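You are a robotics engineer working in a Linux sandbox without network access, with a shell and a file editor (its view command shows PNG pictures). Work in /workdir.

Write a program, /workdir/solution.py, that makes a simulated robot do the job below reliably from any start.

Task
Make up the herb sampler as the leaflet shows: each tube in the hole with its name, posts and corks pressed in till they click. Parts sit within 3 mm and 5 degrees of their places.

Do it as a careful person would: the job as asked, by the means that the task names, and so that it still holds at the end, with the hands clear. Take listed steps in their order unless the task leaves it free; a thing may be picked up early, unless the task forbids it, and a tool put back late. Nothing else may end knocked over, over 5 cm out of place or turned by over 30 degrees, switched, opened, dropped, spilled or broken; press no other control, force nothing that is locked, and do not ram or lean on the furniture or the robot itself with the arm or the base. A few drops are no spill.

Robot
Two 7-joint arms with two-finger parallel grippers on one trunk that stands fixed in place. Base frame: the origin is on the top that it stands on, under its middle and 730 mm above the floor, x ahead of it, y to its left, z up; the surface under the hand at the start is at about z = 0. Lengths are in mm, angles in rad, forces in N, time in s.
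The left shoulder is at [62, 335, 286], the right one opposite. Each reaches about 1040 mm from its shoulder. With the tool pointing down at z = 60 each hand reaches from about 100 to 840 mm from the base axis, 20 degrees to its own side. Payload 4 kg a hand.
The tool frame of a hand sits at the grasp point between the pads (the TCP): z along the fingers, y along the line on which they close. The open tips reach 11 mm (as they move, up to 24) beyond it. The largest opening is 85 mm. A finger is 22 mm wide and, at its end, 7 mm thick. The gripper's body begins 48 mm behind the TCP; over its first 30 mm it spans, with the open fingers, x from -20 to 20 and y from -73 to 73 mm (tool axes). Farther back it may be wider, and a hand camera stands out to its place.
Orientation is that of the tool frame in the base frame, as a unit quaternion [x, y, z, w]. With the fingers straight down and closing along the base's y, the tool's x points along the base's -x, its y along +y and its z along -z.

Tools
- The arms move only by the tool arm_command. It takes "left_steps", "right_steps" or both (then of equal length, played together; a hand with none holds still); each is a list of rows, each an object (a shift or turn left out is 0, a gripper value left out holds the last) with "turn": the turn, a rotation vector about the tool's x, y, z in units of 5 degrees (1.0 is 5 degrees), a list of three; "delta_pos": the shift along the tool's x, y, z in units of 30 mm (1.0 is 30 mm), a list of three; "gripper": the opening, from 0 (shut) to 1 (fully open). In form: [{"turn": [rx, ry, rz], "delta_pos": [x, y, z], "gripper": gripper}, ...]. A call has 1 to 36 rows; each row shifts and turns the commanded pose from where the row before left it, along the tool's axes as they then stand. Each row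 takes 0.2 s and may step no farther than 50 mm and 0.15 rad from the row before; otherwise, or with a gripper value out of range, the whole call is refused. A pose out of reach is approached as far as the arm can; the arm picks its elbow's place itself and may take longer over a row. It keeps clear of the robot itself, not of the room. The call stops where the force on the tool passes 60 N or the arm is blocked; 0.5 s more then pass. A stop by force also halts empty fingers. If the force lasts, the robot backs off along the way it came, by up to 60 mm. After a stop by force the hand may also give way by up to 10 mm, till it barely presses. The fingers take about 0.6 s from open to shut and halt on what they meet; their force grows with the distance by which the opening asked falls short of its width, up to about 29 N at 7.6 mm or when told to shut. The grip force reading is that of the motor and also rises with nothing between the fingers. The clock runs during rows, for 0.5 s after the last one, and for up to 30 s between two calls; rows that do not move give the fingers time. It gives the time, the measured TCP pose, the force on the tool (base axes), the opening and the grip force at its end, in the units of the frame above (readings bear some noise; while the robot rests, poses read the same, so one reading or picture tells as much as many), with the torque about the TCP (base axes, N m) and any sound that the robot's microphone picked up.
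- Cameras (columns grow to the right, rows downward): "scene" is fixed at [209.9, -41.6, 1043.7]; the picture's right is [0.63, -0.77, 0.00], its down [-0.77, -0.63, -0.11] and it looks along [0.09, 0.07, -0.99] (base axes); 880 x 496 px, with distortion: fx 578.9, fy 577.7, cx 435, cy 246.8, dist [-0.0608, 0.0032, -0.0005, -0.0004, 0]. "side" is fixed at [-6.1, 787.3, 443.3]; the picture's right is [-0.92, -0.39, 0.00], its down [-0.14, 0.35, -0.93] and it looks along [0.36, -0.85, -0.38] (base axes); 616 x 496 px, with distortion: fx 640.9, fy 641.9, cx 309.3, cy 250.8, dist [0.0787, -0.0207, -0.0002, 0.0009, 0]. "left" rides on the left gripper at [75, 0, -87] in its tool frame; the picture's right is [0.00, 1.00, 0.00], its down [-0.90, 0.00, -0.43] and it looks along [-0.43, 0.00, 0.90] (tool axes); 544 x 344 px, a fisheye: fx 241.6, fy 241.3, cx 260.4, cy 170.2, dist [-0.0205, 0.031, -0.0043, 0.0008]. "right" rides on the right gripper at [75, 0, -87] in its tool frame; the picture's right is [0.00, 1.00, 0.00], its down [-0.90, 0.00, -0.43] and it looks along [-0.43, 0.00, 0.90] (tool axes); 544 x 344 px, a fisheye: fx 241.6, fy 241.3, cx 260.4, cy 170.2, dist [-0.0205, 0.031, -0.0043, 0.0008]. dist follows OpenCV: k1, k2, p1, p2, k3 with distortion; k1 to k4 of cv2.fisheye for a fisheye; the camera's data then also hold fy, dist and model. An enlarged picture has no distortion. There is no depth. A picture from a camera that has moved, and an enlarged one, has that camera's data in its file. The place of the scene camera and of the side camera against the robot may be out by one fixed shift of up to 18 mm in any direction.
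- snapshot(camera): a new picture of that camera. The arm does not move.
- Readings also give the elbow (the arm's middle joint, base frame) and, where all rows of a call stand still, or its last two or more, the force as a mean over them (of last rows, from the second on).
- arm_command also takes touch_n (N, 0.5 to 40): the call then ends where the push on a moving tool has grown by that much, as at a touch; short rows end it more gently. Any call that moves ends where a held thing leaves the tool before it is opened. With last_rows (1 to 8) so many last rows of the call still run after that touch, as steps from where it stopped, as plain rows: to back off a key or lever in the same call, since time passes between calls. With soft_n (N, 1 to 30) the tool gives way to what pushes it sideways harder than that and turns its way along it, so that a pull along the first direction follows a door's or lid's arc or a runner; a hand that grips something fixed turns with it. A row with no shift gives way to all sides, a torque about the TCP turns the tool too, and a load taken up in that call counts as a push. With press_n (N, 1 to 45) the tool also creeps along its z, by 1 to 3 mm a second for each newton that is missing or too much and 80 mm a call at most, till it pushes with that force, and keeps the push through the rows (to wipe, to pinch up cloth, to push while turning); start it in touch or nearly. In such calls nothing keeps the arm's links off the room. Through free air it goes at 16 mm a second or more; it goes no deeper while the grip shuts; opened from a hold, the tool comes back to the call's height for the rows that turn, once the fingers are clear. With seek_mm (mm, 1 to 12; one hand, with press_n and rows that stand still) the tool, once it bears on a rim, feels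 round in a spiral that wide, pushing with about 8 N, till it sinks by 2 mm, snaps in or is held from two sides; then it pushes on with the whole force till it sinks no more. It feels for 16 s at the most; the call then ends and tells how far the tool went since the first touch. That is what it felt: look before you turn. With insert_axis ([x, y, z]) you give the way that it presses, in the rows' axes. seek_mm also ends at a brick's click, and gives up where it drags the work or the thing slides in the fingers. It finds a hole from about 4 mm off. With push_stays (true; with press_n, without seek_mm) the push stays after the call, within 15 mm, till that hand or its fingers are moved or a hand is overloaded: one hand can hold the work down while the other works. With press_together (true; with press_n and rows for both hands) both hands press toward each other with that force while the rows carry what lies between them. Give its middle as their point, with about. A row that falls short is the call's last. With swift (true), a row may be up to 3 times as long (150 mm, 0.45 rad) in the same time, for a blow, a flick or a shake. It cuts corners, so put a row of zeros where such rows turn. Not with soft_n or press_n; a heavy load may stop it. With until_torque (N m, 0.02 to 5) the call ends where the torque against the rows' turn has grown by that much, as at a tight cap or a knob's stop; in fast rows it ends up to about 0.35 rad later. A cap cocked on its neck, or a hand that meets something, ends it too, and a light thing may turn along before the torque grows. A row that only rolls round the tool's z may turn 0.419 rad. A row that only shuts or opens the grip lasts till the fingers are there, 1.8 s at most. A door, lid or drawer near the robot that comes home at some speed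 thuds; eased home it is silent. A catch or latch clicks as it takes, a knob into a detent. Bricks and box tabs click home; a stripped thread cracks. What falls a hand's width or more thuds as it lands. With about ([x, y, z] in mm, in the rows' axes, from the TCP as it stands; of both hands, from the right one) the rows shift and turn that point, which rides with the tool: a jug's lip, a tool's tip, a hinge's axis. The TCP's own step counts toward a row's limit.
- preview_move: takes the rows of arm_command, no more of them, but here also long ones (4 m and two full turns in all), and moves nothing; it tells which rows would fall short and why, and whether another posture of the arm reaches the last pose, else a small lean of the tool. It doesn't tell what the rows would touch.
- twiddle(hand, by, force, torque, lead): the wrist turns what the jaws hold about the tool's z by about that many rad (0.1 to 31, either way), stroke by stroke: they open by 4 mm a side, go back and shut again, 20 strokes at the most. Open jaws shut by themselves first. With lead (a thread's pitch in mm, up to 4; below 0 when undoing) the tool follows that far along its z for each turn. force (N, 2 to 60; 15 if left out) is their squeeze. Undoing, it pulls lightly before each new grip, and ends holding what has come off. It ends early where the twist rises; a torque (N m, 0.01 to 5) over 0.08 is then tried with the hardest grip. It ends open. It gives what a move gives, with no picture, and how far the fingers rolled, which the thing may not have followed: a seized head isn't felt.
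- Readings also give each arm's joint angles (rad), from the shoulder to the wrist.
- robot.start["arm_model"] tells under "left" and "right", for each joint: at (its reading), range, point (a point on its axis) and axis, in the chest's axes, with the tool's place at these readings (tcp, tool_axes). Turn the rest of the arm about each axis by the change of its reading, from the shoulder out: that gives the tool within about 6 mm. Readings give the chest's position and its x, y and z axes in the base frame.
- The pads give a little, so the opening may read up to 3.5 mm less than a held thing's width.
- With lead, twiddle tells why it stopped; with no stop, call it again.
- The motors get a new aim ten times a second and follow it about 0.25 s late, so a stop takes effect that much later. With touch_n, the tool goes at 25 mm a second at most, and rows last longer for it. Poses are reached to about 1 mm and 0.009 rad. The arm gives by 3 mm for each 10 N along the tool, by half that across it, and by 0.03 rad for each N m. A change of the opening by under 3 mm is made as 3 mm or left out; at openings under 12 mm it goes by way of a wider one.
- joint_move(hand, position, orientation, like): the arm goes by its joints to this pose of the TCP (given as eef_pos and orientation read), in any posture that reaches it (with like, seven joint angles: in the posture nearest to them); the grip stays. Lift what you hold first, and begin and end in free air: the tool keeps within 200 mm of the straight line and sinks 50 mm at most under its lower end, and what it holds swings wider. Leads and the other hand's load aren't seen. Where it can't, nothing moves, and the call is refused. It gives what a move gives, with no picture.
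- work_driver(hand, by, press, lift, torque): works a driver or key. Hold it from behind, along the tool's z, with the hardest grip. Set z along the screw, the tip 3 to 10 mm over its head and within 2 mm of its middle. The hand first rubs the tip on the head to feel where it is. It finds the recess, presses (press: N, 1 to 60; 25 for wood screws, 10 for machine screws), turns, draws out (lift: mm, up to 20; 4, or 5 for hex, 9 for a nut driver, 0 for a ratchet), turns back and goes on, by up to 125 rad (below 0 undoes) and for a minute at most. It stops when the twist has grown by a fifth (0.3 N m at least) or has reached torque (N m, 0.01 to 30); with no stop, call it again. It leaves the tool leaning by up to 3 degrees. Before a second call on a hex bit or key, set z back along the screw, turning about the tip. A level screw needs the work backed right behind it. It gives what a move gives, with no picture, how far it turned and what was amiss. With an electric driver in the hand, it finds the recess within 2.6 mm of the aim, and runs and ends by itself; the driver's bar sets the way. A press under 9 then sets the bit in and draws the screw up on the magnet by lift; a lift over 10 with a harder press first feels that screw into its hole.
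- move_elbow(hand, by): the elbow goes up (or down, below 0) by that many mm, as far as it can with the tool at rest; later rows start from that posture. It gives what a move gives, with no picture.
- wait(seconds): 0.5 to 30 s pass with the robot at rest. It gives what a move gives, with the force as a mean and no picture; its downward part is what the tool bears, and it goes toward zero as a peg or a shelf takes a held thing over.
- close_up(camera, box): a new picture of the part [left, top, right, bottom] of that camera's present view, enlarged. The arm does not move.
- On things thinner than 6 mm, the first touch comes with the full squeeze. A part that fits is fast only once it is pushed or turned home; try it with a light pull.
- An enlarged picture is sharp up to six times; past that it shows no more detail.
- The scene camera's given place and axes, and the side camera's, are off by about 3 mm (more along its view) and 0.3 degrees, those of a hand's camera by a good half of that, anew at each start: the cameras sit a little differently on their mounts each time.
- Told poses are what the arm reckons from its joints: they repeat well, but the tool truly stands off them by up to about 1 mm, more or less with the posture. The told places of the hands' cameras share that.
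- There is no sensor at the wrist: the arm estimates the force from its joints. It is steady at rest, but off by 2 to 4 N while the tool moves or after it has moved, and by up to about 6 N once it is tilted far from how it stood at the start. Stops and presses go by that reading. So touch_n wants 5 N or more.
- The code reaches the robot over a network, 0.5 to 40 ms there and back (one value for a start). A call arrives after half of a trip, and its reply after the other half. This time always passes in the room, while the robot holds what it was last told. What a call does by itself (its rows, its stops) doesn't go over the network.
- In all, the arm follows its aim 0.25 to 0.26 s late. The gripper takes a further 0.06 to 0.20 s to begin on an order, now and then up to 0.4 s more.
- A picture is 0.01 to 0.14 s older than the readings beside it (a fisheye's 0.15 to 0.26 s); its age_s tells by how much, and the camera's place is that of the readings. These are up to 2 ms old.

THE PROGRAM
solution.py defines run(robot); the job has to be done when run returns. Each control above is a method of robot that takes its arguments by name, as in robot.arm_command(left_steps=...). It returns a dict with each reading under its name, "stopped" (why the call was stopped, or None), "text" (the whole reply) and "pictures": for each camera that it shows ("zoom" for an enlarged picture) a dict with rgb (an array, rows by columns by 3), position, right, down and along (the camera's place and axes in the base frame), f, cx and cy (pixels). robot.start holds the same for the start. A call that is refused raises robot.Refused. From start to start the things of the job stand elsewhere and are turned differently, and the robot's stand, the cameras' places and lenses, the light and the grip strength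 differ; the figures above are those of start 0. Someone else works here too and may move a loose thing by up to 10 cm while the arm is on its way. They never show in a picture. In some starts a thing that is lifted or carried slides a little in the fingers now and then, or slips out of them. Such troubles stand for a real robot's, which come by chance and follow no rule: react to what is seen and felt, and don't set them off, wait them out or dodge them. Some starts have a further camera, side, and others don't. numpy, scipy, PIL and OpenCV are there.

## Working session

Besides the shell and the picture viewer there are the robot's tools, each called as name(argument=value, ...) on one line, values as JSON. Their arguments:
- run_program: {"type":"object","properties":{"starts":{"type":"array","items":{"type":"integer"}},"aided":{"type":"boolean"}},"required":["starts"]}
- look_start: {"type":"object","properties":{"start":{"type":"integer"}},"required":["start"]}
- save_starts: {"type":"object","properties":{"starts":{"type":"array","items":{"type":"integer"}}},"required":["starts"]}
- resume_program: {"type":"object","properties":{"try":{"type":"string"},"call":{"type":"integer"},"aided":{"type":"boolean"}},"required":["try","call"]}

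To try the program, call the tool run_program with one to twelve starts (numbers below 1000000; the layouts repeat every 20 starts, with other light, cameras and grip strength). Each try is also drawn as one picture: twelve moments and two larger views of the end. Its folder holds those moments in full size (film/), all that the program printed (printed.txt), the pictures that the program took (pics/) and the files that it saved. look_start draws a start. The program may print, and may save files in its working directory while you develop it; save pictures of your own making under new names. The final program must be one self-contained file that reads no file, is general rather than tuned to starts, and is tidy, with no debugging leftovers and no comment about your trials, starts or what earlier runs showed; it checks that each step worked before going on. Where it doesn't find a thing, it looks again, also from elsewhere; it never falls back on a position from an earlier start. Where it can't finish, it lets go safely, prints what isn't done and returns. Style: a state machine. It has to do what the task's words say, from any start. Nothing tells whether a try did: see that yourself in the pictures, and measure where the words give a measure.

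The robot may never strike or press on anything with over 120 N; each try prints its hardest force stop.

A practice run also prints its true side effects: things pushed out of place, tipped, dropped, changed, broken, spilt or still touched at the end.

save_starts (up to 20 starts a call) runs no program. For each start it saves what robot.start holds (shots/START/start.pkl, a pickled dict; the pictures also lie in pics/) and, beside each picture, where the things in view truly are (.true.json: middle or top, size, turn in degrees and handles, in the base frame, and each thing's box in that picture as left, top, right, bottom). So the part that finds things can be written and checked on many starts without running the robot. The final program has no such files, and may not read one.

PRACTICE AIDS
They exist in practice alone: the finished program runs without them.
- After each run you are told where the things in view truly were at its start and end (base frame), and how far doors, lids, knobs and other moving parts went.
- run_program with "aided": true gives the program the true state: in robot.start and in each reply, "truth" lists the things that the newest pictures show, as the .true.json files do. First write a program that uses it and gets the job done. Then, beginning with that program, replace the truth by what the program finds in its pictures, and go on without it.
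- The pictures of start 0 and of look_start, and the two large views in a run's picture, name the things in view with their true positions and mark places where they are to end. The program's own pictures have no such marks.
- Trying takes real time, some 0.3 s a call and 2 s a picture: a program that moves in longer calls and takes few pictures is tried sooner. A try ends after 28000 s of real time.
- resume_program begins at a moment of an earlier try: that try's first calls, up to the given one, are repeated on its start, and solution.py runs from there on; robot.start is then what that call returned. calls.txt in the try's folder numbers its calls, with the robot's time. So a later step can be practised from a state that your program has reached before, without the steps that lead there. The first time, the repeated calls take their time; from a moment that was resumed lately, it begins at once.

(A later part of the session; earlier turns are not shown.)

```bash
cd /workdir; cat src/c_arm.py src/d_survey.py
```

```text
# ---------------------------------------------------------------- arms

FULL_OPENING = 85.0
ROW_SHIFT, ROW_TURN, MOST_ROWS = 45.0, 0.14, 36
HIGH_UP, LINK_RADIUS, ELBOW_RADIUS = 330.0, 80.0, 72.0


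class Dropped(Trouble):
    """The held part has left the fingers."""

    def __init__(self, thing):
        super().__init__(f'a {thing.shape.name} slipped out of the fingers')
        self.thing = thing


def tool_axes(yaw, tilt=0.0):
    """The tool with its camera toward the heading yaw + 180 and its wrist leaning toward yaw."""
    return leaning(yaw, tilt) @ np.diag([-1.0, 1.0, -1.0])


def tool_angles(R):
    yaw = azimuth(R[:, 1]) - 90
    return yaw, np.degrees(np.arctan2(-R[:, 2] @ heading(yaw), -R[2, 2]))


def fingertip(opening):
    """How far the fingertips reach beyond the TCP."""
    return np.sqrt(57.15 ** 2 - (opening / 2 - 5.9) ** 2) - 32.85


def hand_balls(opening):
    """Fingers, body, camera and wrist as balls (x, y, z, radius) in the tool's axes."""
    y, tip = opening / 2, fingertip(opening)
    side = [(x, y + 3.5, tip - back, 3.5) for x in (-8.5, 0, 8.5) for back in (2.5, 9, 16, 23, 30)]
    for sign in (-1, 1):
        side += [(11 * sign, y + 8, tip - 45, 9), (5 * sign, y + 23, tip - 52, 11),
                 (11 * sign, y / 2 + 10, tip / 2 - 61, 9)]
    side += [(0, y / 2 + 42, tip / 2 - 64, 15), (0, 55, -80, 17), (0, 20, -72, 24),
             (48, 24, -175, 33)]
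    middle = [(81, 0, -100, 27), (55, 0, -125, 20)] + [(0, 0, -z, 48) for z in range(112, 320, 33)]
    return np.vstack([side, np.array(side) * [1, -1, 1, 1], middle])


def carried(balls, places, axes):
    """The balls for each of many tool poses."""
    centres = places[:, None] + balls[:, :3] @ axes.transpose(0, 2, 1)
    return np.dstack([centres, np.tile(balls[:, 3], (len(places), 1))])


def stacked(poses):
    return np.array([pose.p for pose in poses]), np.array([pose.R for pose in poses])


def in_steps(poses, step=ROW_SHIFT):
    """The way on from the first pose through the others, in steps that one row can take."""
    path = []
    for here, there in zip(poses, poses[1:]):
        turn, shift = rotation_vector(there.R @ here.R.T), there.p - here.p
        count = max(1, int(np.ceil(max(norm(shift) / step, norm(turn) / ROW_TURN))))
        path += [here.moved(share * shift, share * turn) for share in np.arange(1, count + 1) / count]
    return path


def plumb_line(start, end):
    """The poses after one pose on the way up or down to another."""
    count = int(np.ceil((norm(end.p - start.p) - 1) / 40))
    return [Pose(p, end.R) for p in np.linspace(start.p, end.p, count + 1)[1:]]


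class Chain:
    """The joints of one arm."""
    UPPER, FORE, WRIST = 420.8, 314.4, 309.5

    def __init__(self, model, chest):
        self.model, self.chest, self.limits = model, chest, np.array(model['range'])
        points, axes, tool = self.forward(np.zeros(7))
        self.signs = np.sign(axes[:, 1:].sum(1))
        self.shoulder = np.r_[points[0, :2], points[1, 2]]
        self.stretched = tool.R

    def forward(self, joints):
        """A point on each joint's axis, these axes, and the tool's pose."""
        model, moved, points, axes = self.model, Pose(self.chest), [], []
        for angle, point, axis in zip(joints - model['at'], model['point'], model['axis']):
            points.append(moved.world(point))
            axes.append(moved.R @ axis)
            moved = moved @ Pose(point, rotation(angle * unit(axis))) @ Pose(-np.array(point))
        tool = moved @ Pose(model['tcp'], np.array(model['tool_axes']).T)
        return np.array(points), np.array(axes), tool

    def elbows_along(self, joints, poses):
        """Where the elbow goes while the joints follow tool poses with the least motion."""
        points, axes, tool = self.forward(joints)
        elbows = []
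        for pose in poses:
            slopes = np.c_[np.cross(axes, tool.p - points), axes].T
            gap = np.r_[pose.p - tool.p, rotation_vector(pose.R @ tool.R.T)]
            joints = joints + np.linalg.pinv(slopes) @ gap
            points, axes, tool = self.forward(joints)
            elbows.append(points[3])
        return np.array(elbows)

    def postures(self, places, axes):
        """For each tool pose the joint angles with the elbow at its highest, and that elbow."""
        wrists = places - self.WRIST * axes[:, :, 2]
        span, chord = norm(wrists - self.shoulder)[:, None], unit(wrists - self.shoulder)
        hinge = unit(np.cross(UP, chord))
        along = np.clip((span ** 2 + self.UPPER ** 2 - self.FORE ** 2) / (2 * span * self.UPPER),
                        -1, 1)
        upper = along * chord + np.sqrt(1 - along ** 2) * np.cross(chord, hinge)
        elbows = self.shoulder + self.UPPER * upper
        fore = unit(wrists - elbows)
        first, second = (np.stack([np.cross(hinge, z), hinge, z], -1) for z in (upper, fore))
        shoulder = self.euler(first, (upper * chord)[:, :2].sum(1))
        bend = np.arccos(np.clip((upper * fore).sum(1), -1, 1))
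        wrist = self.euler(second.swapaxes(1, 2) @ axes @ self.stretched.T, 1)
        return np.c_[shoulder, bend, wrist] * self.signs, elbows

    @staticmethod
    def euler(M, sense):
        """Turns about z, y and z again that make up M, the middle one of the given sense."""
        sign = np.where(sense < 0, -1, 1)
        return np.stack([np.arctan2(sign * M[..., 1, 2], sign * M[..., 0, 2]),
                         sign * np.arccos(np.clip(M[..., 2, 2], -1, 1)),
                         np.arctan2(sign * M[..., 2, 1], -sign * M[..., 2, 0])], -1)

    def leeway(self, joints):
        """How far postures are from the joints' ends and from the arm's dead points."""
        ends = np.minimum(joints - self.limits[:, 0], self.limits[:, 1] - joints).min(1)
        return np.min([ends, abs(joints[:, 3]) - 0.4, abs(joints[:, 5]) - 0.2], axis=0)

    def link_balls(self, elbows, places, axes):
        """The upper arm and the forearm as balls, for each of many tool poses."""
        share, wrists = np.linspace(0, 1, 5)[:, None, None], places - self.WRIST * axes[:, :, 2]
        centres = np.vstack([elbows + 0.6 * share[1:] * (self.shoulder - elbows),
                             elbows + share * (wrists - elbows)]).swapaxes(0, 1)
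        return np.dstack([centres, np.full(centres.shape[:2], LINK_RADIUS)])


class Room:
    """Where everything is, and what the arms have to keep clear of."""
    FAR_WALL, RIGHT_WALL = 410.0, 680.0     # from the board's middle
    MAST = np.array([(-0.19 * z, 0, z, 35 if z < 750 else 90) for z in range(50, 850, 90)])

    def __init__(self):
        self.things, self.arms, self.board, self.base = [], [], None, None
        self.clicked = False

    def all(self, shape):
        return [thing for thing in self.things if thing.shape is shape]

    def rack(self):
        return [self.base] + [thing for thing in self.things if thing.seat is not None]

    def move_rack(self, pose):
        change = pose @ self.base.pose.inverse()
        for thing in self.rack():
            thing.pose = change @ thing.pose

    def seat(self, shape, number):
        """Where a part is to end."""
        x, z = SEATS[shape][number]
        return self.base.pose @ Pose([x, 0, z])

    def free_seats(self, shape, but=None):
        taken = {thing.seat for thing in self.all(shape) if thing is not but}
        numbers = [number for number in range(len(SEATS[shape])) if number not in taken]
        if shape is CORK:
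            return [tube.seat for tube in self.all(TUBE) if tube.done and tube.seat in numbers]
        return numbers

    def inside(self, points):
        """How far points lie within the board's edges, seen from above."""
        return (BOARD.half - abs(self.board.pose.local(points)))[..., :2].min(-1)

    def clearance(self, balls, skip=()):
        """The least gap between each set of balls and the loose things, 40 mm at most."""
        centres, radii = balls[..., :3], balls[..., 3]
        gaps = np.full(radii.shape, 40.0)
        for thing in self.things:
            if thing not in skip:
                near = norm(centres - thing.pose.p) - radii < thing.shape.size + 40
                gaps[near] = np.minimum(gaps[near], thing.distance(centres[near]) - radii[near])
        return gaps.min(-1)

    def fixed_clearance(self, balls, arm):
        """The same for the table, the board, the walls, the mast and the other arm."""
        centres = balls[..., :3]
        gaps = centres[..., 2]
        if self.board:
            x, y, _ = np.moveaxis(self.board.pose.local(centres), -1, 0)
            gaps = np.min([gaps, self.board.distance(centres), x + self.RIGHT_WALL,
                           y + self.FAR_WALL], axis=0)
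        for ball in np.vstack([self.MAST] + [a.bulk for a in self.arms if a is not arm]):
            gaps = np.minimum(gaps, norm(centres - ball[:3]) - ball[3])
        return (gaps - balls[..., 3]).min(-1)


class Arm:
    """One arm with its gripper and camera."""

    def __init__(self, robot, name, room):
        self.robot, self.name, self.room = robot, name, room
        self.chain = Chain(robot.start['arm_model'][name], robot.start['chest position'])
        self.load = None        # the held part, its pose in the tool's axes
        self.load_width = 0.0
        self.shunned = []       # tool poses that did not work
        self.read(robot.start)
        self.stay()
        self.lens = robot.start['pictures'][name]
        self.lens_pose = self.pose
        self.mount_error = Pose()
        self.rest = np.array([380, np.copysign(460, self.chain.shoulder[1]), 300])

    def read(self, reply):
        def value(key):
            return np.array(reply[f'{self.name}_{key}'], float)
        self.pose = Pose(value('eef_pos'), Rotation.from_quat(value('orientation')).as_matrix())
        self.joints, self.elbow = value('joint angles'), value('elbow')
        self.opening = float(value('gripper_width'))
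        self.room.clicked |= any(text.startswith('heard') and ('snap' in text or 'click' in text)
                                 for text in reply.get('text', '').splitlines())

    def balls(self, pose=None):
        return carried(hand_balls(self.opening), *stacked([pose or self.pose]))[0]

    def stay(self):
        """Note the room that the arm takes up while the other one works."""
        spine = self.pose.world([(0, 0, -z) for z in (30, 130, 220, Chain.WRIST)])
        self.bulk = np.vstack([np.c_[spine, [95, 115, 80, 70]],
                               self.chain.link_balls(self.elbow[None], *stacked([self.pose]))[0]])

    # -- moving

    def command(self, rows, **options):
        reply = self.robot.arm_command(**{f'{self.name}_steps': rows}, **options)
        self.read(reply)
        stopped = reply['stopped'] or ''
        if self.load and ('left the tool' in stopped or self.opening < self.load_width - 5):
            lost, self.load = self.load, None
            raise Dropped(lost.at(self.pose @ lost.pose))
        return stopped

    def rows(self, path):
        return [{'delta_pos': (here.local(there.p) / 30).tolist(),
                 'turn': (np.degrees(rotation_vector(here.R.T @ there.R)) / 5).tolist()}
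                for here, there in zip([self.pose] + path, path)]

    def elbow_fits(self, elbows):
        return self.room.fixed_clearance(np.c_[elbows, [ELBOW_RADIUS] * len(elbows)][:, None],
                                         self) > 0

    def checked_rows(self, poses, step):
        """The rows through poses, unless they lead down and bring the elbow to a wall."""
        path = in_steps([self.pose, *poses], step)
        if path[-1].p[2] < self.pose.p[2] - 5 and not self.elbow_fits(
                self.chain.elbows_along(self.joints, path)).all():
            self.shunned.append(path[-1])
            raise Trouble(f'there is no room for the {self.name} elbow')
        return self.rows(path)

    def move(self, *poses, opening=None):
        """Straight from pose to pose, through free air."""
        rows = self.checked_rows(poses, ROW_SHIFT)
        if opening is not None:
            rows[0]['gripper'] = opening / FULL_OPENING
        for first in range(0, len(rows), MOST_ROWS):
            stopped = self.command(rows[first:first + MOST_ROWS])
            if stopped:
                raise Trouble(f'the {self.name} arm stopped: {stopped}')
        if self.pose.apart(poses[-1])[0] > 3:
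            self.command(self.rows(in_steps([self.pose, poses[-1]]))[:MOST_ROWS])

    def rise(self, height):
        self.move(self.pose.moved(height * UP))

    def feel(self, goal, force, step):
        """Slowly toward a pose; tells whether the tool met something on the way."""
        step = max(step, norm(goal.p - self.pose.p) / (MOST_ROWS - 1))
        return bool(self.command(self.checked_rows([goal], step), touch_n=force))

    def push(self, goal, force):
        """Down to a pose and on against what is there, till the push has grown to a force.
        Returns how far above the pose the tool ends."""
        self.feel(goal.moved(-(3 + 0.45 * force) * UP), force, 1.4)
        return self.pose.p[2] - goal.p[2]

    def grip(self, opening):
        self.command([{'gripper': opening / FULL_OPENING}])

    def posture_at(self, pose):
        return self.chain.postures(*stacked([pose]))[0][0]

    def swing(self, goal):
        """To a pose by the joints, into the posture that the plans count on."""
        try:
            self.read(self.robot.joint_move(
                hand=self.name, position=goal.p.tolist(), like=self.posture_at(goal).tolist(),
                orientation=Rotation.from_matrix(goal.R).as_quat().tolist()))
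        except self.robot.Refused:
            return False
        return True

    def follow(self, path, opening=None):
        """Along closely spaced poses. Left to itself the elbow drifts aside, so the arm stops
        to raise it again. Tells whether it got to the end."""
        while path:
            places, axes = stacked([self.pose] + path)
            tops = self.chain.postures(places, axes)[1]
            if norm(tops[0] - self.elbow) > 50:
                self.read(self.robot.move_elbow(hand=self.name, by=tops[0, 2] - self.elbow[2] + 40))
            elbows = self.chain.elbows_along(self.joints, path)
            fits = self.elbow_fits(elbows)
            if not fits[0]:
                return False
            count = max(1, np.argmin(np.r_[fits & (norm(elbows - tops[1:]) < 100), False]))
            self.move(*path[:count], opening=opening)
            path = path[count:]
        return True

    def glide(self, goal, opening):
        """Up or down, level over whatever is in the way, and down; tells whether it got there."""
        for across in itertools.islice(self.paths(goal, max(opening or 0, self.opening)), 4):
            if self.can_follow(across + [goal]):
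                if (self.follow(plumb_line(self.pose, across[0])) and
                        self.follow(across[1:], opening)):
< truncated lines 329-343 >
...(self.rest))
        self.stay()

    def is_at(self, goal):
        gap, angle = self.pose.apart(goal)
        return gap < 5 and angle < 3

    def can_follow(self, path):
        rows = self.rows(in_steps([self.pose] + path))
        try:
            reply = self.robot.preview_move(**{f'{self.name}_steps': rows[:MOST_ROWS]})
        except self.robot.Refused:
            return False
        return 'would fall short' not in reply['text']

    def detour(self, goal):
        """High up, then by the joints to above the goal; tells whether it got there."""
        start, above = (Pose([*pose.p[:2], max(pose.p[2], HIGH_UP)], pose.R)
                        for pose in (self.pose, goal))
        self.move(start)
        if self.swing(above):
            return True
        self.move(Pose(start.p, tool_axes(tool_angles(start.R)[0])))
        upright = Pose(above.p, tool_axes(tool_angles(goal.R)[0]))
        return self.swing(upright) or self.swing(self.pick_yaw(self.rest)) and self.swing(upright)

    # -- planning

    def paths(self, goal, opening):
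        """Clear level ways to above a pose, those that dip below the hand last."""
        (yaw, tilt), (end_yaw, end_tilt) = tool_angles(self.pose.R), tool_angles(goal.R)
        short = wrap(end_yaw - yaw)
        level = max(self.pose.p[2], goal.p[2])
        heights = np.r_[level:max(level, HIGH_UP) + 1:25, level - 40:goal.p[2]:-40]
        for height, (turn, upright) in itertools.product(
                heights, ((short, False), (short, True), (short - np.copysign(360, short), True))):
            first = np.r_[self.pose.p[:2], height, yaw, tilt]
            last = np.r_[goal.p[:2], height, yaw + turn, end_tilt]
            stops = [first] + [np.r_[end[:4], 0] for end in (first, last) if upright] + [last]
            steps = [first]
            for a, b in zip(stops, stops[1:]):
                count = 1 + int(max(norm(b[:3] - a[:3]) / 42, norm(b[3:] - a[3:]) / 7.5))
                steps += list(np.linspace(a, b, count + 1)[1:])
            across = [Pose(step[:3], tool_axes(*step[3:])) for step in steps]
            if self.is_clear(across, goal, opening):
                yield across

    def is_clear(self, across, goal, opening):
        up, down = plumb_line(self.pose, across[0]), plumb_line(across[-1], goal)
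        between = [Pose((a.p + b.p) / 2, a.R) for a, b in zip(across, across[1:])]
        places, axes = stacked(up + across + down)
        joints, elbows = self.chain.postures(places, axes)
        joints[:, 6] = np.unwrap(np.r_[self.joints[6], joints[:, 6]])[1:]
        leeway, lean = self.chain.leeway(joints), joints[:, 1] * self.chain.signs[1]
        if (leeway.min() < min(leeway[0] - 0.02, 0.03) or leeway[-1] < 0 or
                lean.min() < min(lean[len(up)], lean[-1], 0) - 0.25):
            return False
        hand = hand_balls(opening)
        balls = np.hstack([carried(hand, places, axes), self.chain.link_balls(elbows, places, axes)])
        if min(self.room.clearance(balls).min(), self.room.fixed_clearance(balls, self).min()) < 0:
            return False
        balls = carried(np.vstack([hand, self.load.balls()]) if self.load else hand,
                        *stacked(across + between))
        return min(self.room.clearance(balls).min(),
                   self.room.fixed_clearance(balls, self).min()) > 14

    def costs(self, poses, opening, skip=(), back=None, lowest=0, least_gap=1.5):
        """How awkward each tool pose is, infinite where it can't be taken. The hand comes in
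        along its fingers from a distance back, or else from above."""
        places, axes = stacked(poses)
        entries = places + (50 * UP if back is None else -back * axes[:, :, 2])
        stages = places, entries, entries * [1, 1, 0] + self.rest * UP
        joints, elbows = zip(*(self.chain.postures(stage, axes) for stage in stages))
        leeway = np.minimum(*map(self.chain.leeway, joints[:2]))
        ok = (leeway > 0.1) & (np.ptp([posture[:, 6] for posture in joints], axis=0) < 2)
        costs = np.full(len(poses), np.inf)
        if ok.any():
            links = np.hstack([self.chain.link_balls(elbow, stage, axes)[ok]
                               for elbow, stage in zip(elbows, stages)])
            *hand, overhead = (carried(hand_balls(opening), stage[ok], axes[ok])
                               for stage in (0.6 * places + 0.4 * entries, *stages))
            gap = self.room.clearance(np.hstack(hand + [links]), skip)
            berth = self.room.fixed_clearance(np.hstack([links, overhead]), self)
            free = (gap > least_gap) & (berth > 20)
            free &= self.room.fixed_clearance(np.hstack(hand), self) > lowest
            costs[ok] = np.where(free, 3 * ramp(1 - gap / 12) + 10 * ramp(1 - berth / 90), np.inf)
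        for pose in self.shunned:
            costs += 10 * (norm(places - pose.p) < 120) * (axes[:, :, 2] @ pose.axis > 0.93)
        across = -np.sign(self.rest[1]) * (places[:, 1] - 0.6 * Chain.WRIST * axes[:, 1, 2])
        backward = np.maximum(0.25 - joints[0][:, 1] * self.chain.signs[1], 0)
        return costs + 15 * ramp(0.5 - leeway) + 1.2 * ramp(across / 100) + 4 * backward

    def effort(self, poses):
        """How far the joints have to go to each pose."""
        return norm(self.chain.postures(*stacked(poses))[0] - self.joints)

    def pick_yaw(self, place):
        """The handiest upright tool pose at a place."""
        poses = [Pose(place, tool_axes(yaw)) for yaw in range(0, 360, 15)]
        return poses[np.argmin(self.costs(poses, self.opening) + 0.2 * self.effort(poses))]

    # -- looking

    def look(self, things=(), margin=10.0):
        """An enlarged picture of things and of margin mm around them, or else the whole view."""
        self.read(self.robot.wait(seconds=0.5))
        lens = View(self.lens, self.pose @ self.lens_pose.inverse())
        if len(things):
            points = np.vstack([thing.outline(lens.pose.p, 5)[0] for thing in things])
            picture = enlarged(self.robot, self.name, lens, points, margin)
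        else:
            picture = self.robot.snapshot(camera=self.name)['pictures'][self.name]
        balls = self.balls()
        return View(picture, self.pose @ self.mount_error @ self.pose.inverse(),
                    balls[norm(balls[:, :3] - lens.pose.p) > 45])


# ---------------------------------------------------------------- finding things

WORK_AREA = np.array([[90.0, -620.0], [620.0, 560.0]])
OVERVIEW_PIXEL = 0.5


def resting(shape, pitch, yaws=(0,)):
    """A thing at x = y = 0 as it rests on the board, in several headings."""
    return [Thing(shape, Pose((BOARD_TOP + shape.height(pitch)) * UP, leaning(yaw, pitch)),
                  top_known=shape is not POST) for yaw in yaws]


TEMPLATES = {
    BASE: [resting(BASE, 0, np.arange(-180, 0, 2.5))],
    RAIL: [resting(RAIL, 0, np.arange(-180, 0, 2.5))],
    TUBE: [resting(TUBE, 0), resting(TUBE, 90, range(0, 360, 6))],
    POST: [resting(POST, 90, np.arange(-180, 0, 7.5))],
    CORK: [resting(CORK, 0), resting(CORK, 180), resting(CORK, 90, range(0, 360, 15)),
           resting(CORK, 68, range(0, 360, 15))]}


def overview(robot, lens):
    """Close-ups of the scene camera joined into one picture that looks straight down."""
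    (low, high), eye = WORK_AREA, lens.pose.p
    size = ((high - low) / OVERVIEW_PIXEL).astype(int)
    whole = View({'rgb': np.zeros((size[1], size[0], 3), np.uint8), 'position': eye, 'right': X,
                  'down': -Y, 'along': -UP, 'f': eye[2] / OVERVIEW_PIXEL,
                  'cx': (eye[0] - low[0]) / OVERVIEW_PIXEL,
                  'cy': (high[1] - eye[1]) / OVERVIEW_PIXEL})
    corners = np.array(list(itertools.product(*WORK_AREA.T, [0])))
    grid = np.array(list(itertools.product(*np.linspace(low, high, 80).T, [0])))
    grid, tile = grid[lens.covers(grid)], lens.size / 4
    for cell in np.unique(lens.project(grid) // tile, axis=0):
        box = np.clip([cell * tile - [4, 3], (cell + 1) * tile + [4, 3]], 0, lens.size)
        part = View(robot.close_up(camera='scene', box=box.astype(int).ravel().tolist())
                    ['pictures']['zoom'])
        shared = grid[part.covers(grid)]
        gain = np.median((lens.colours(shared) + 1) / (part.colours(shared) + 1))
        warp = cv2.getPerspectiveTransform(*(view.project(corners).astype(np.float32)
                                             for view in (part, whole)))
        cv2.warpPerspective(cv2.convertScaleAbs(part.rgb, alpha=gain), warp, tuple(size),
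                            whole.rgb, borderMode=cv2.BORDER_TRANSPARENT)
    return whole.picture


def tints(colours):
    """Colours without their brightness."""
    logs = np.log(colours + 4)
    return logs - logs.mean(-1, keepdims=True)


def hue(colours):
    r, g, b = tints(np.median(colours, axis=0))
    return np.degrees(np.arctan2(np.sqrt(3) * (g - b), 2 * r - g - b))


class Palette:
    """How one camera sees the wood of the base and the labels of its holes."""

    def __init__(self, view, base):
        def patch(x, y):
            return view.colours(base.pose.world([(x + i, y + j, BASE.top)
                                                 for i in (-8, -4, 0, 4, 8) for j in (-2, 0, 2)]))
        self.wood = tints(np.median([patch(x, -LABEL_ROW) for x in TUBE_HOLES], axis=(0, 1)))
        self.labels = np.array([hue(patch(x, LABEL_ROW)) for x in TUBE_HOLES])

    def judged(self, view, thing):
        """The thing with the hue of its band, or with a lower score if it isn't of wood."""
        if thing.shape is TUBE:
            band = view.colours(thing.pose.world(TUBE.colour_spots(thing.pose.local(view.pose.p))))
            return replace(thing, hues=abs(wrap(hue(band) - self.labels)))
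        if isinstance(thing.shape, Plate):
            return thing
        rim = thing.outline(view.pose.p, 3)[0]
        off = norm(tints(view.colours(0.7 * rim + 0.3 * thing.pose.p)) - self.wood)
        return replace(thing, score=thing.score - max(np.percentile(off, 75) - 0.2, 0))


def explained(view, thing, others):
    """Whether a thing would lie in one of the others or behind it."""
    sight = thing.pose.p + np.outer(np.arange(0, 300, 1.5), unit(view.pose.p - thing.pose.p))
    *centres, radii = thing.balls().T
    return any(other.distance(sight).min() < 0 or
               (other.distance(np.transpose(centres)) < radii - 6).any()
               for other in others if norm(other.pose.p - sight).min() < other.shape.size + 60)


def candidates(view, room, templates, area, cell, count, others=()):
    """Things like the templates that may rest on the board or the table in an area."""
    found = []
    for group in templates:
        hits = (hit for hit in search(view, group, *area, cell, 0.3, 30 * count)
                if not explained(view, hit, others))
        for hit in itertools.islice(hits, count):
            ray = hit.pose.p - view.pose.p
            lower = hit.at(hit.pose.moved(-BOARD_TOP * ray / ray[2]))
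            guesses = ([hit] if room.inside(hit.pose.p) > -3 else []) + (
                [lower] if room.inside(lower.pose.p) < -5 else [])
            ways = freedoms([1.3 * cell * X, 1.3 * cell * Y], [min(4, 120 / hit.shape.size) * UP])
            found += [fit([view], guess, ways, 2.5 * cell) for guess in guesses]
    return found


def best_of(things):
    return max(things, key=lambda thing: thing.score, default=None)


def same_way_up(pose, earlier):
    """Both ends of a post look alike: keep the one that was its top."""
    return pose if pose.axis @ earlier.axis > 0 else pose @ Pose(R=leaning(0, 180))


def steadied(believed, seen, grip, eye):
    """A held part's pose without what a picture tells poorly: slight turns, and a change of
    depth that would mean that it has moved sideways in the fingers rather than down."""
    turn = rotation_vector(seen.R @ believed.R.T)
    turn *= turn @ turn / (turn @ turn + np.radians(1) ** 2)
    shift, sight = seen.world(believed.local(grip)) - grip, unit(grip - eye)
    weighted = sight * [32, 32, 1]
    shift -= sight * np.clip(weighted @ shift / (weighted @ sight + 1), -2.5, 2.5)
    return Pose(grip + shift, rotation(turn)) @ Pose(-grip) @ believed


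def around(point, reach):
    return point[:2] + [[-reach], [reach]]


def find_board(lens, whole):
    """The board, with its height as the scene camera makes it out."""
    templates = [Thing(BOARD, Pose(BOARD.top * UP, leaning(yaw))) for yaw in range(50, 131, 2)]
    hits = search(lens, templates, *around(WORK_AREA.mean(0), 300), 4, 0.3, 3)
    board = best_of(fit([lens], hit, freedoms([8 * X, 8 * Y, 15 * UP], [UP]), 20) for hit in hits)
    for reach in (8, 3) if board else ():
        board = fit([whole], board, freedoms(np.diag([0.4, 0.4, 1]) * reach, [0.3 * UP]), reach)
    return board


def find_leaflet(lens, board):
    templates = [Thing(LEAFLET, Pose(132 * UP, leaning(yaw, -62) @ leaning(90)))
                 for yaw in range(-24, 25, 2)]
    hits = search(lens, templates, *(board.pose.p[:2] + [[130, -400], [400, 400]]), 5, 0.2, 6)
    return best_of(fit([lens], hit, freedoms([5 * X, 5 * Y], [UP]), 10) for hit in hits)


def balls_of(things):
    return np.vstack([NO_BALLS] + [thing.balls() for thing in things])


def rack_seen(view, room, reach, others=(), change=Pose()):
    """The base as a picture shows it and the rail on it, if the rack stands about where it did
    before a change. Other things may hide a part of it."""
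    parts = [thing.at(change @ thing.pose) for thing in room.rack()]
    ways = freedoms([0.5 * reach * X, 0.5 * reach * Y, 0.4 * UP], [0.2 * reach * UP])
    plates = [part for part in parts if part.shape in (BASE, RAIL)]
    fits = [fit([view], plate, ways, reach,
                balls_of([part for part in parts[1:] if part is not plate] + list(others)))
            for plate in plates]
    scores = np.array([seen.score for seen in fits])
    weights = (scores >= min(scores.max(), 0.5)) * (scores + 0.01)
    offsets = [(*(seen.pose.p - plate.pose.p)[:2], wrap(azimuth(seen.pose.R[:, 0]) -
                                                        azimuth(plate.pose.R[:, 0])))
               for seen, plate in zip(fits, plates)]
    x, y, turn = np.average(offsets, axis=0, weights=weights)
    return Thing(BASE, parts[0].pose.moved([x, y, 0], np.radians(turn) * UP), scores.max())


def find_rack(view, room, reach):
    """The base, wherever within reach mm the rack now stands."""
    top = ([rail for rail in room.all(RAIL) if rail.done] + [room.base])[0].pose
    shape = BASE if top is room.base.pose else RAIL
    templates = [Thing(shape, top.moved(-top.p * [1, 1, 0], np.radians(turn) * UP))
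                 for turn in np.arange(-reach / 3, reach / 3, 2.5)]
    changes = [hit.pose @ top.inverse()
               for hit in search(view, templates, *around(top.p, reach), 2.5, 0.25, 4)]
    return best_of(rack_seen(view, room, 5, change=change) for change in [Pose()] + changes)
```

```bash
cd /workdir; sed -n 325,348p src/c_arm.py; cat src/e_plan.py
```

```text
        for across in itertools.islice(self.paths(goal, max(opening or 0, self.opening)), 4):
            if self.can_follow(across + [goal]):
                if (self.follow(plumb_line(self.pose, across[0])) and
                        self.follow(across[1:], opening)):
                    self.follow(plumb_line(across[-1], goal))
                break
        return self.is_at(goal)

    def travel(self, goal, opening=None):
        if not (self.glide(goal, opening) or self.detour(goal) and self.glide(goal, opening)):
            self.shunned.append(goal)
            raise Trouble(f'the {self.name} arm did not get to {goal.p.round()}')

    def park(self):
        """Out of the way of the other arm and of the scene camera."""
        if abs(self.posture_at(self.pose) - self.joints).max() > 1.8:
            self.detour(self.pick_yaw(self.rest))
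        if norm(self.pose.p - self.rest) > 40:
            self.travel(self.pick_yaw(self.rest))
        self.stay()

    def is_at(self, goal):
        gap, angle = self.pose.apart(goal)
        return gap < 5 and angle < 3


# ---------------------------------------------------------------- planning grasps

@dataclass
class Handling:
    """How a kind of part is gripped and put in."""
    width: float        # between the pads
    depth: float        # how far the fingertips go past the point that is gripped
    points: tuple       # the points along the part that may be gripped, the best first
    most_tilt: float    # of the tool, when it puts the part into its seat
    pitches: tuple      # how it may be put down on the way: upright or lying
    sink: float         # how far it goes into its seat
    slack: float        # how far short of its seat it may stop and still be in
    push: float         # N, on the way in
    outlook: tuple      # how far above and beside its seat it waits while the camera aims


HANDLING = {POST: Handling(18, 8, (6, 14, -4, -14), 56, (90, -90), 11, 4, 10, (75, 0)),
            RAIL: Handling(42, 4, (0, 21, -21, 42, -42), 20, (), 11, 2.8, 8, (40, 75)),
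            TUBE: Handling(25, 12, (38, 47), 56, (0, 90, -90), 71.5, 4, 8, (95, 0)),
            CORK: Handling(28, 6, (5.3,), 20, (0, 90, -90), 12.5, 6, 8, (45, 0))}
TILTS = (0, 15, -15, 30, -30, 38, -38, 45, -45, 52)
WIDE_GAP = 14.0
# Ways to find room for the fingers: how much wider than the part they open, how high their tips
# stay over the ground (the last clears a ring or the board's edge), their least gap, the cost.
FINGER_ROOM = ((WIDE_GAP, 2, 1.5, 0), (7, 2, 1.5, 2), (WIDE_GAP, 10.7, 0, 4))
HOVER = 60.0
DETOUR_COST = {None: 0, 0: 7, 90: 14, -90: 14}


@dataclass
class Grasp:
    cost: float
    arm: Arm
    thing: Thing
    tool: Pose
    load: Thing
    opening: float

    def back(self, distance):
        return self.tool @ Pose(-distance * UP)


@dataclass
class Placing:
    cost: float
    target: Pose
    seat: int


def grip_on(thing, yaw, tilt, along, lift=2.0):
    """The tool pose that grips a thing at a point along it, and the thing as it is then held."""
    shape, handling, axes = thing.shape, HANDLING[thing.shape], tool_axes(yaw, tilt)
    pitch = np.degrees(np.arctan2(thing.pose.axis @ heading(yaw), thing.pose.axis[2]))
    part = Pose(thing.pose.p, leaning(yaw, pitch if thing.top_known else pitch % 180))
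    depth = 0.5 if shape is POST and abs(pitch) > 135 else handling.depth   # to lay it down flat
    tips = part.world(along * (X if shape is RAIL else UP)) + depth * axes[:, 2]
    ground = part.p[2] - shape.height(pitch)
    tips[2] = max(tips[2], ground + lift + 11 * abs(np.sin(np.radians(tilt))))
    tool = Pose(tips - fingertip(handling.width) * axes[:, 2], axes)
    return tool, replace(thing, pose=tool.inverse() @ part, former=thing.former + (thing.pose,))


def tilt_cost(tilt):
    return 0.6 * (tilt / 45) ** 2 + 1.0 * (tilt < -20)


class Planner:
    """Chooses grasps, and the places where they bring a part."""

    def __init__(self, room):
        self.room = room

    def best_grasp(self, things):
        """The grasp that brings one of the things into its seat, or nearer to that."""
        options = [(grasp.cost + DETOUR_COST[pitch], pitch, grasp)
                   for arm, thing in itertools.product(self.room.arms, things)
                   for grasp in self.grasps(arm, thing)
                   for pitch in self.ends(grasp.load, thing)]
        best, found = None, 0
        for cost, pitch, grasp in sorted(options, key=lambda option: option[0]):
            if found == 8 or best and cost >= best.cost:
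                break
            placing = self.placing(grasp.arm, grasp.load, pitch, grasp.thing)
            if placing:
                found += 1
                if not best or cost + placing.cost < best.cost:
                    best = replace(grasp, cost=cost + placing.cost)
        return best

    def clearing(self, things):
        """The grasp that takes away the nearest cork that may be in the way of the things."""
        gaps = {cork: min(thing.distance(cork.pose.p) for thing in things)
                for cork in self.room.all(CORK) if cork.seat is None and cork not in things}
        grasps = (self.best_grasp([cork]) for cork in sorted(gaps, key=gaps.get) if gaps[cork] < 70)
        return next(filter(None, grasps), None)

    def best_placing(self, arm, aside):
        """Where to bring the part that an arm holds; aside rules out its seats."""
        for pitch in self.ends(arm.load):
            placing = not (aside and pitch is None) and self.placing(arm, arm.load, pitch)
            if placing:
                return placing
        return None

    def grasps(self, arm, thing):
        """For each way of holding a thing, the handiest grasp that is clear."""
        handling = HANDLING[thing.shape]
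        lengthwise = thing.pose.R[:, 0] if thing.shape is RAIL else thing.pose.axis
        sides = ([range(0, 360, 15)] if abs(lengthwise[2]) > 0.97 else
                 [[azimuth(lengthwise)], [azimuth(lengthwise) + 180]])
        ways = itertools.product(sides, (0,) if thing.shape is RAIL else TILTS,
                                 enumerate(handling.points))
        for yaws, tilt, (rank, along) in ways:
            guess = 0 if thing.top_known else 3 * (heading(yaws[0]) @ thing.pose.axis < 0)
            for gap, lift, least_gap, extra in FINGER_ROOM[:2 if tilt else 3]:
                tools, loads = zip(*(grip_on(thing, yaw, tilt, along, lift) for yaw in yaws))
                costs = arm.costs(tools, handling.width + gap, [thing], HOVER, 0, least_gap)
                costs += extra + guess + 0.3 * rank + tilt_cost(tilt) + 0.15 * arm.effort(tools)
                k = np.argmin(costs)
                if np.isfinite(costs[k]):
                    yield Grasp(costs[k], arm, thing, tools[k], loads[k], handling.width + gap)
                    break

    def ends(self, load, thing=None):
        """How a held part can be put down: in a seat (None), or elsewhere at some pitch."""
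        handling = HANDLING[load.shape]

        def tilt(pitch):
            return abs(tool_angles(leaning(0, pitch) @ load.pose.R.T)[1])
        seats = [None] if self.seats(load, thing) and tilt(0) < handling.most_tilt else []
        return seats + [pitch for pitch in handling.pitches if tilt(pitch) < 58]

    def seats(self, load, thing):
        return [number for number in self.room.free_seats(load.shape, thing)
                if load.shape is not TUBE or number == load.herb]

    def placing(self, arm, load, pitch, thing=None):
        """The handiest way to put a load into a seat, or down elsewhere at a pitch."""
        shape, opening = load.shape, HANDLING[load.shape].width + WIDE_GAP
        if pitch is None:
            options = [Placing(0, self.room.seat(shape, number) @ Pose(R=leaning(yaw)), number)
                       for number in self.seats(load, thing)
                       for yaw in range(0, 360, 180 if shape is RAIL else 15)]
            onward = 0
        else:
            options, onward = self.spare_places(load, pitch, thing)
        if not options:
            return None
        tools = [option.target @ load.pose.inverse() for option in options]
        costs = (arm.costs(tools, opening, [thing], lowest=-3) + onward +
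                 tilt_cost(tool_angles(tools[0].R)[1]) + 0.1 * arm.effort(tools))
        k = np.argmin(costs)
        return replace(options[k], cost=costs[k]) if np.isfinite(costs[k]) else None

    def spare_places(self, load, pitch, thing):
        """Ways to put a part down, and how handy it is to take it up from there. To put it
        down as it has lain before would get it nowhere."""
        shape, handling = load.shape, HANDLING[load.shape]
        options = [Placing(cost, Pose(spot + shape.height(pitch) * UP, leaning(yaw, pitch)), None)
                   for spot, cost in self.free_spots(shape, thing) for yaw in range(0, 360, 30)]
        costs = []
        for turn, tilt in ((0, 45), (180, -45)) if options and pitch else ():
            tools, loads = zip(*(grip_on(load.at(option.target), azimuth(option.target.axis) + turn,
                                         tilt, handling.points[0]) for option in options))
            for arm in self.room.arms:
                seating = self.placing(arm, loads[0], None, thing)
                costs.append(arm.costs(tools, handling.width + WIDE_GAP, [thing], HOVER) +
                             tilt_cost(tilt) + (min(seating.cost, 8) if seating else 8))
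        repeats = [sum(norm(pose.p - option.target.p) < 60 and
                       abs(pose.axis @ option.target.axis) > 0.7 for pose in load.former)
                   for option in options]
        return options, (np.min(costs or [0], axis=0).clip(0, 25) + 8 * np.array(repeats) +
                         [option.cost for option in options])

    def free_spots(self, shape, thing):
        """Places with room around them, and their costs: on the board and roomy is best."""
        room = self.room
        spots = room.board.pose.world(list(itertools.product(
            range(-460, 341, 10), range(-170, 121, 10), [0])))
        inside = room.inside(spots)
        spots[:, 2] = BOARD_TOP * (inside > 0)
        balls = np.c_[spots + 10 * UP, np.full(len(spots), shape.size)][:, None]
        gaps = np.minimum(room.clearance(balls, [thing]), abs(inside) - shape.size + 15)
        costs = 3 * ramp(1 - gaps / 40) + (inside < 0) + norm(spots - room.base.pose.p) / 400
        free, chosen = gaps > 12, []
        while free.any() and len(chosen) < 20:
            k = np.argmin(np.where(free, costs, np.inf))
            chosen.append((spots[k], costs[k]))
            free &= norm(spots - spots[k]) > 55
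        return chosen
```

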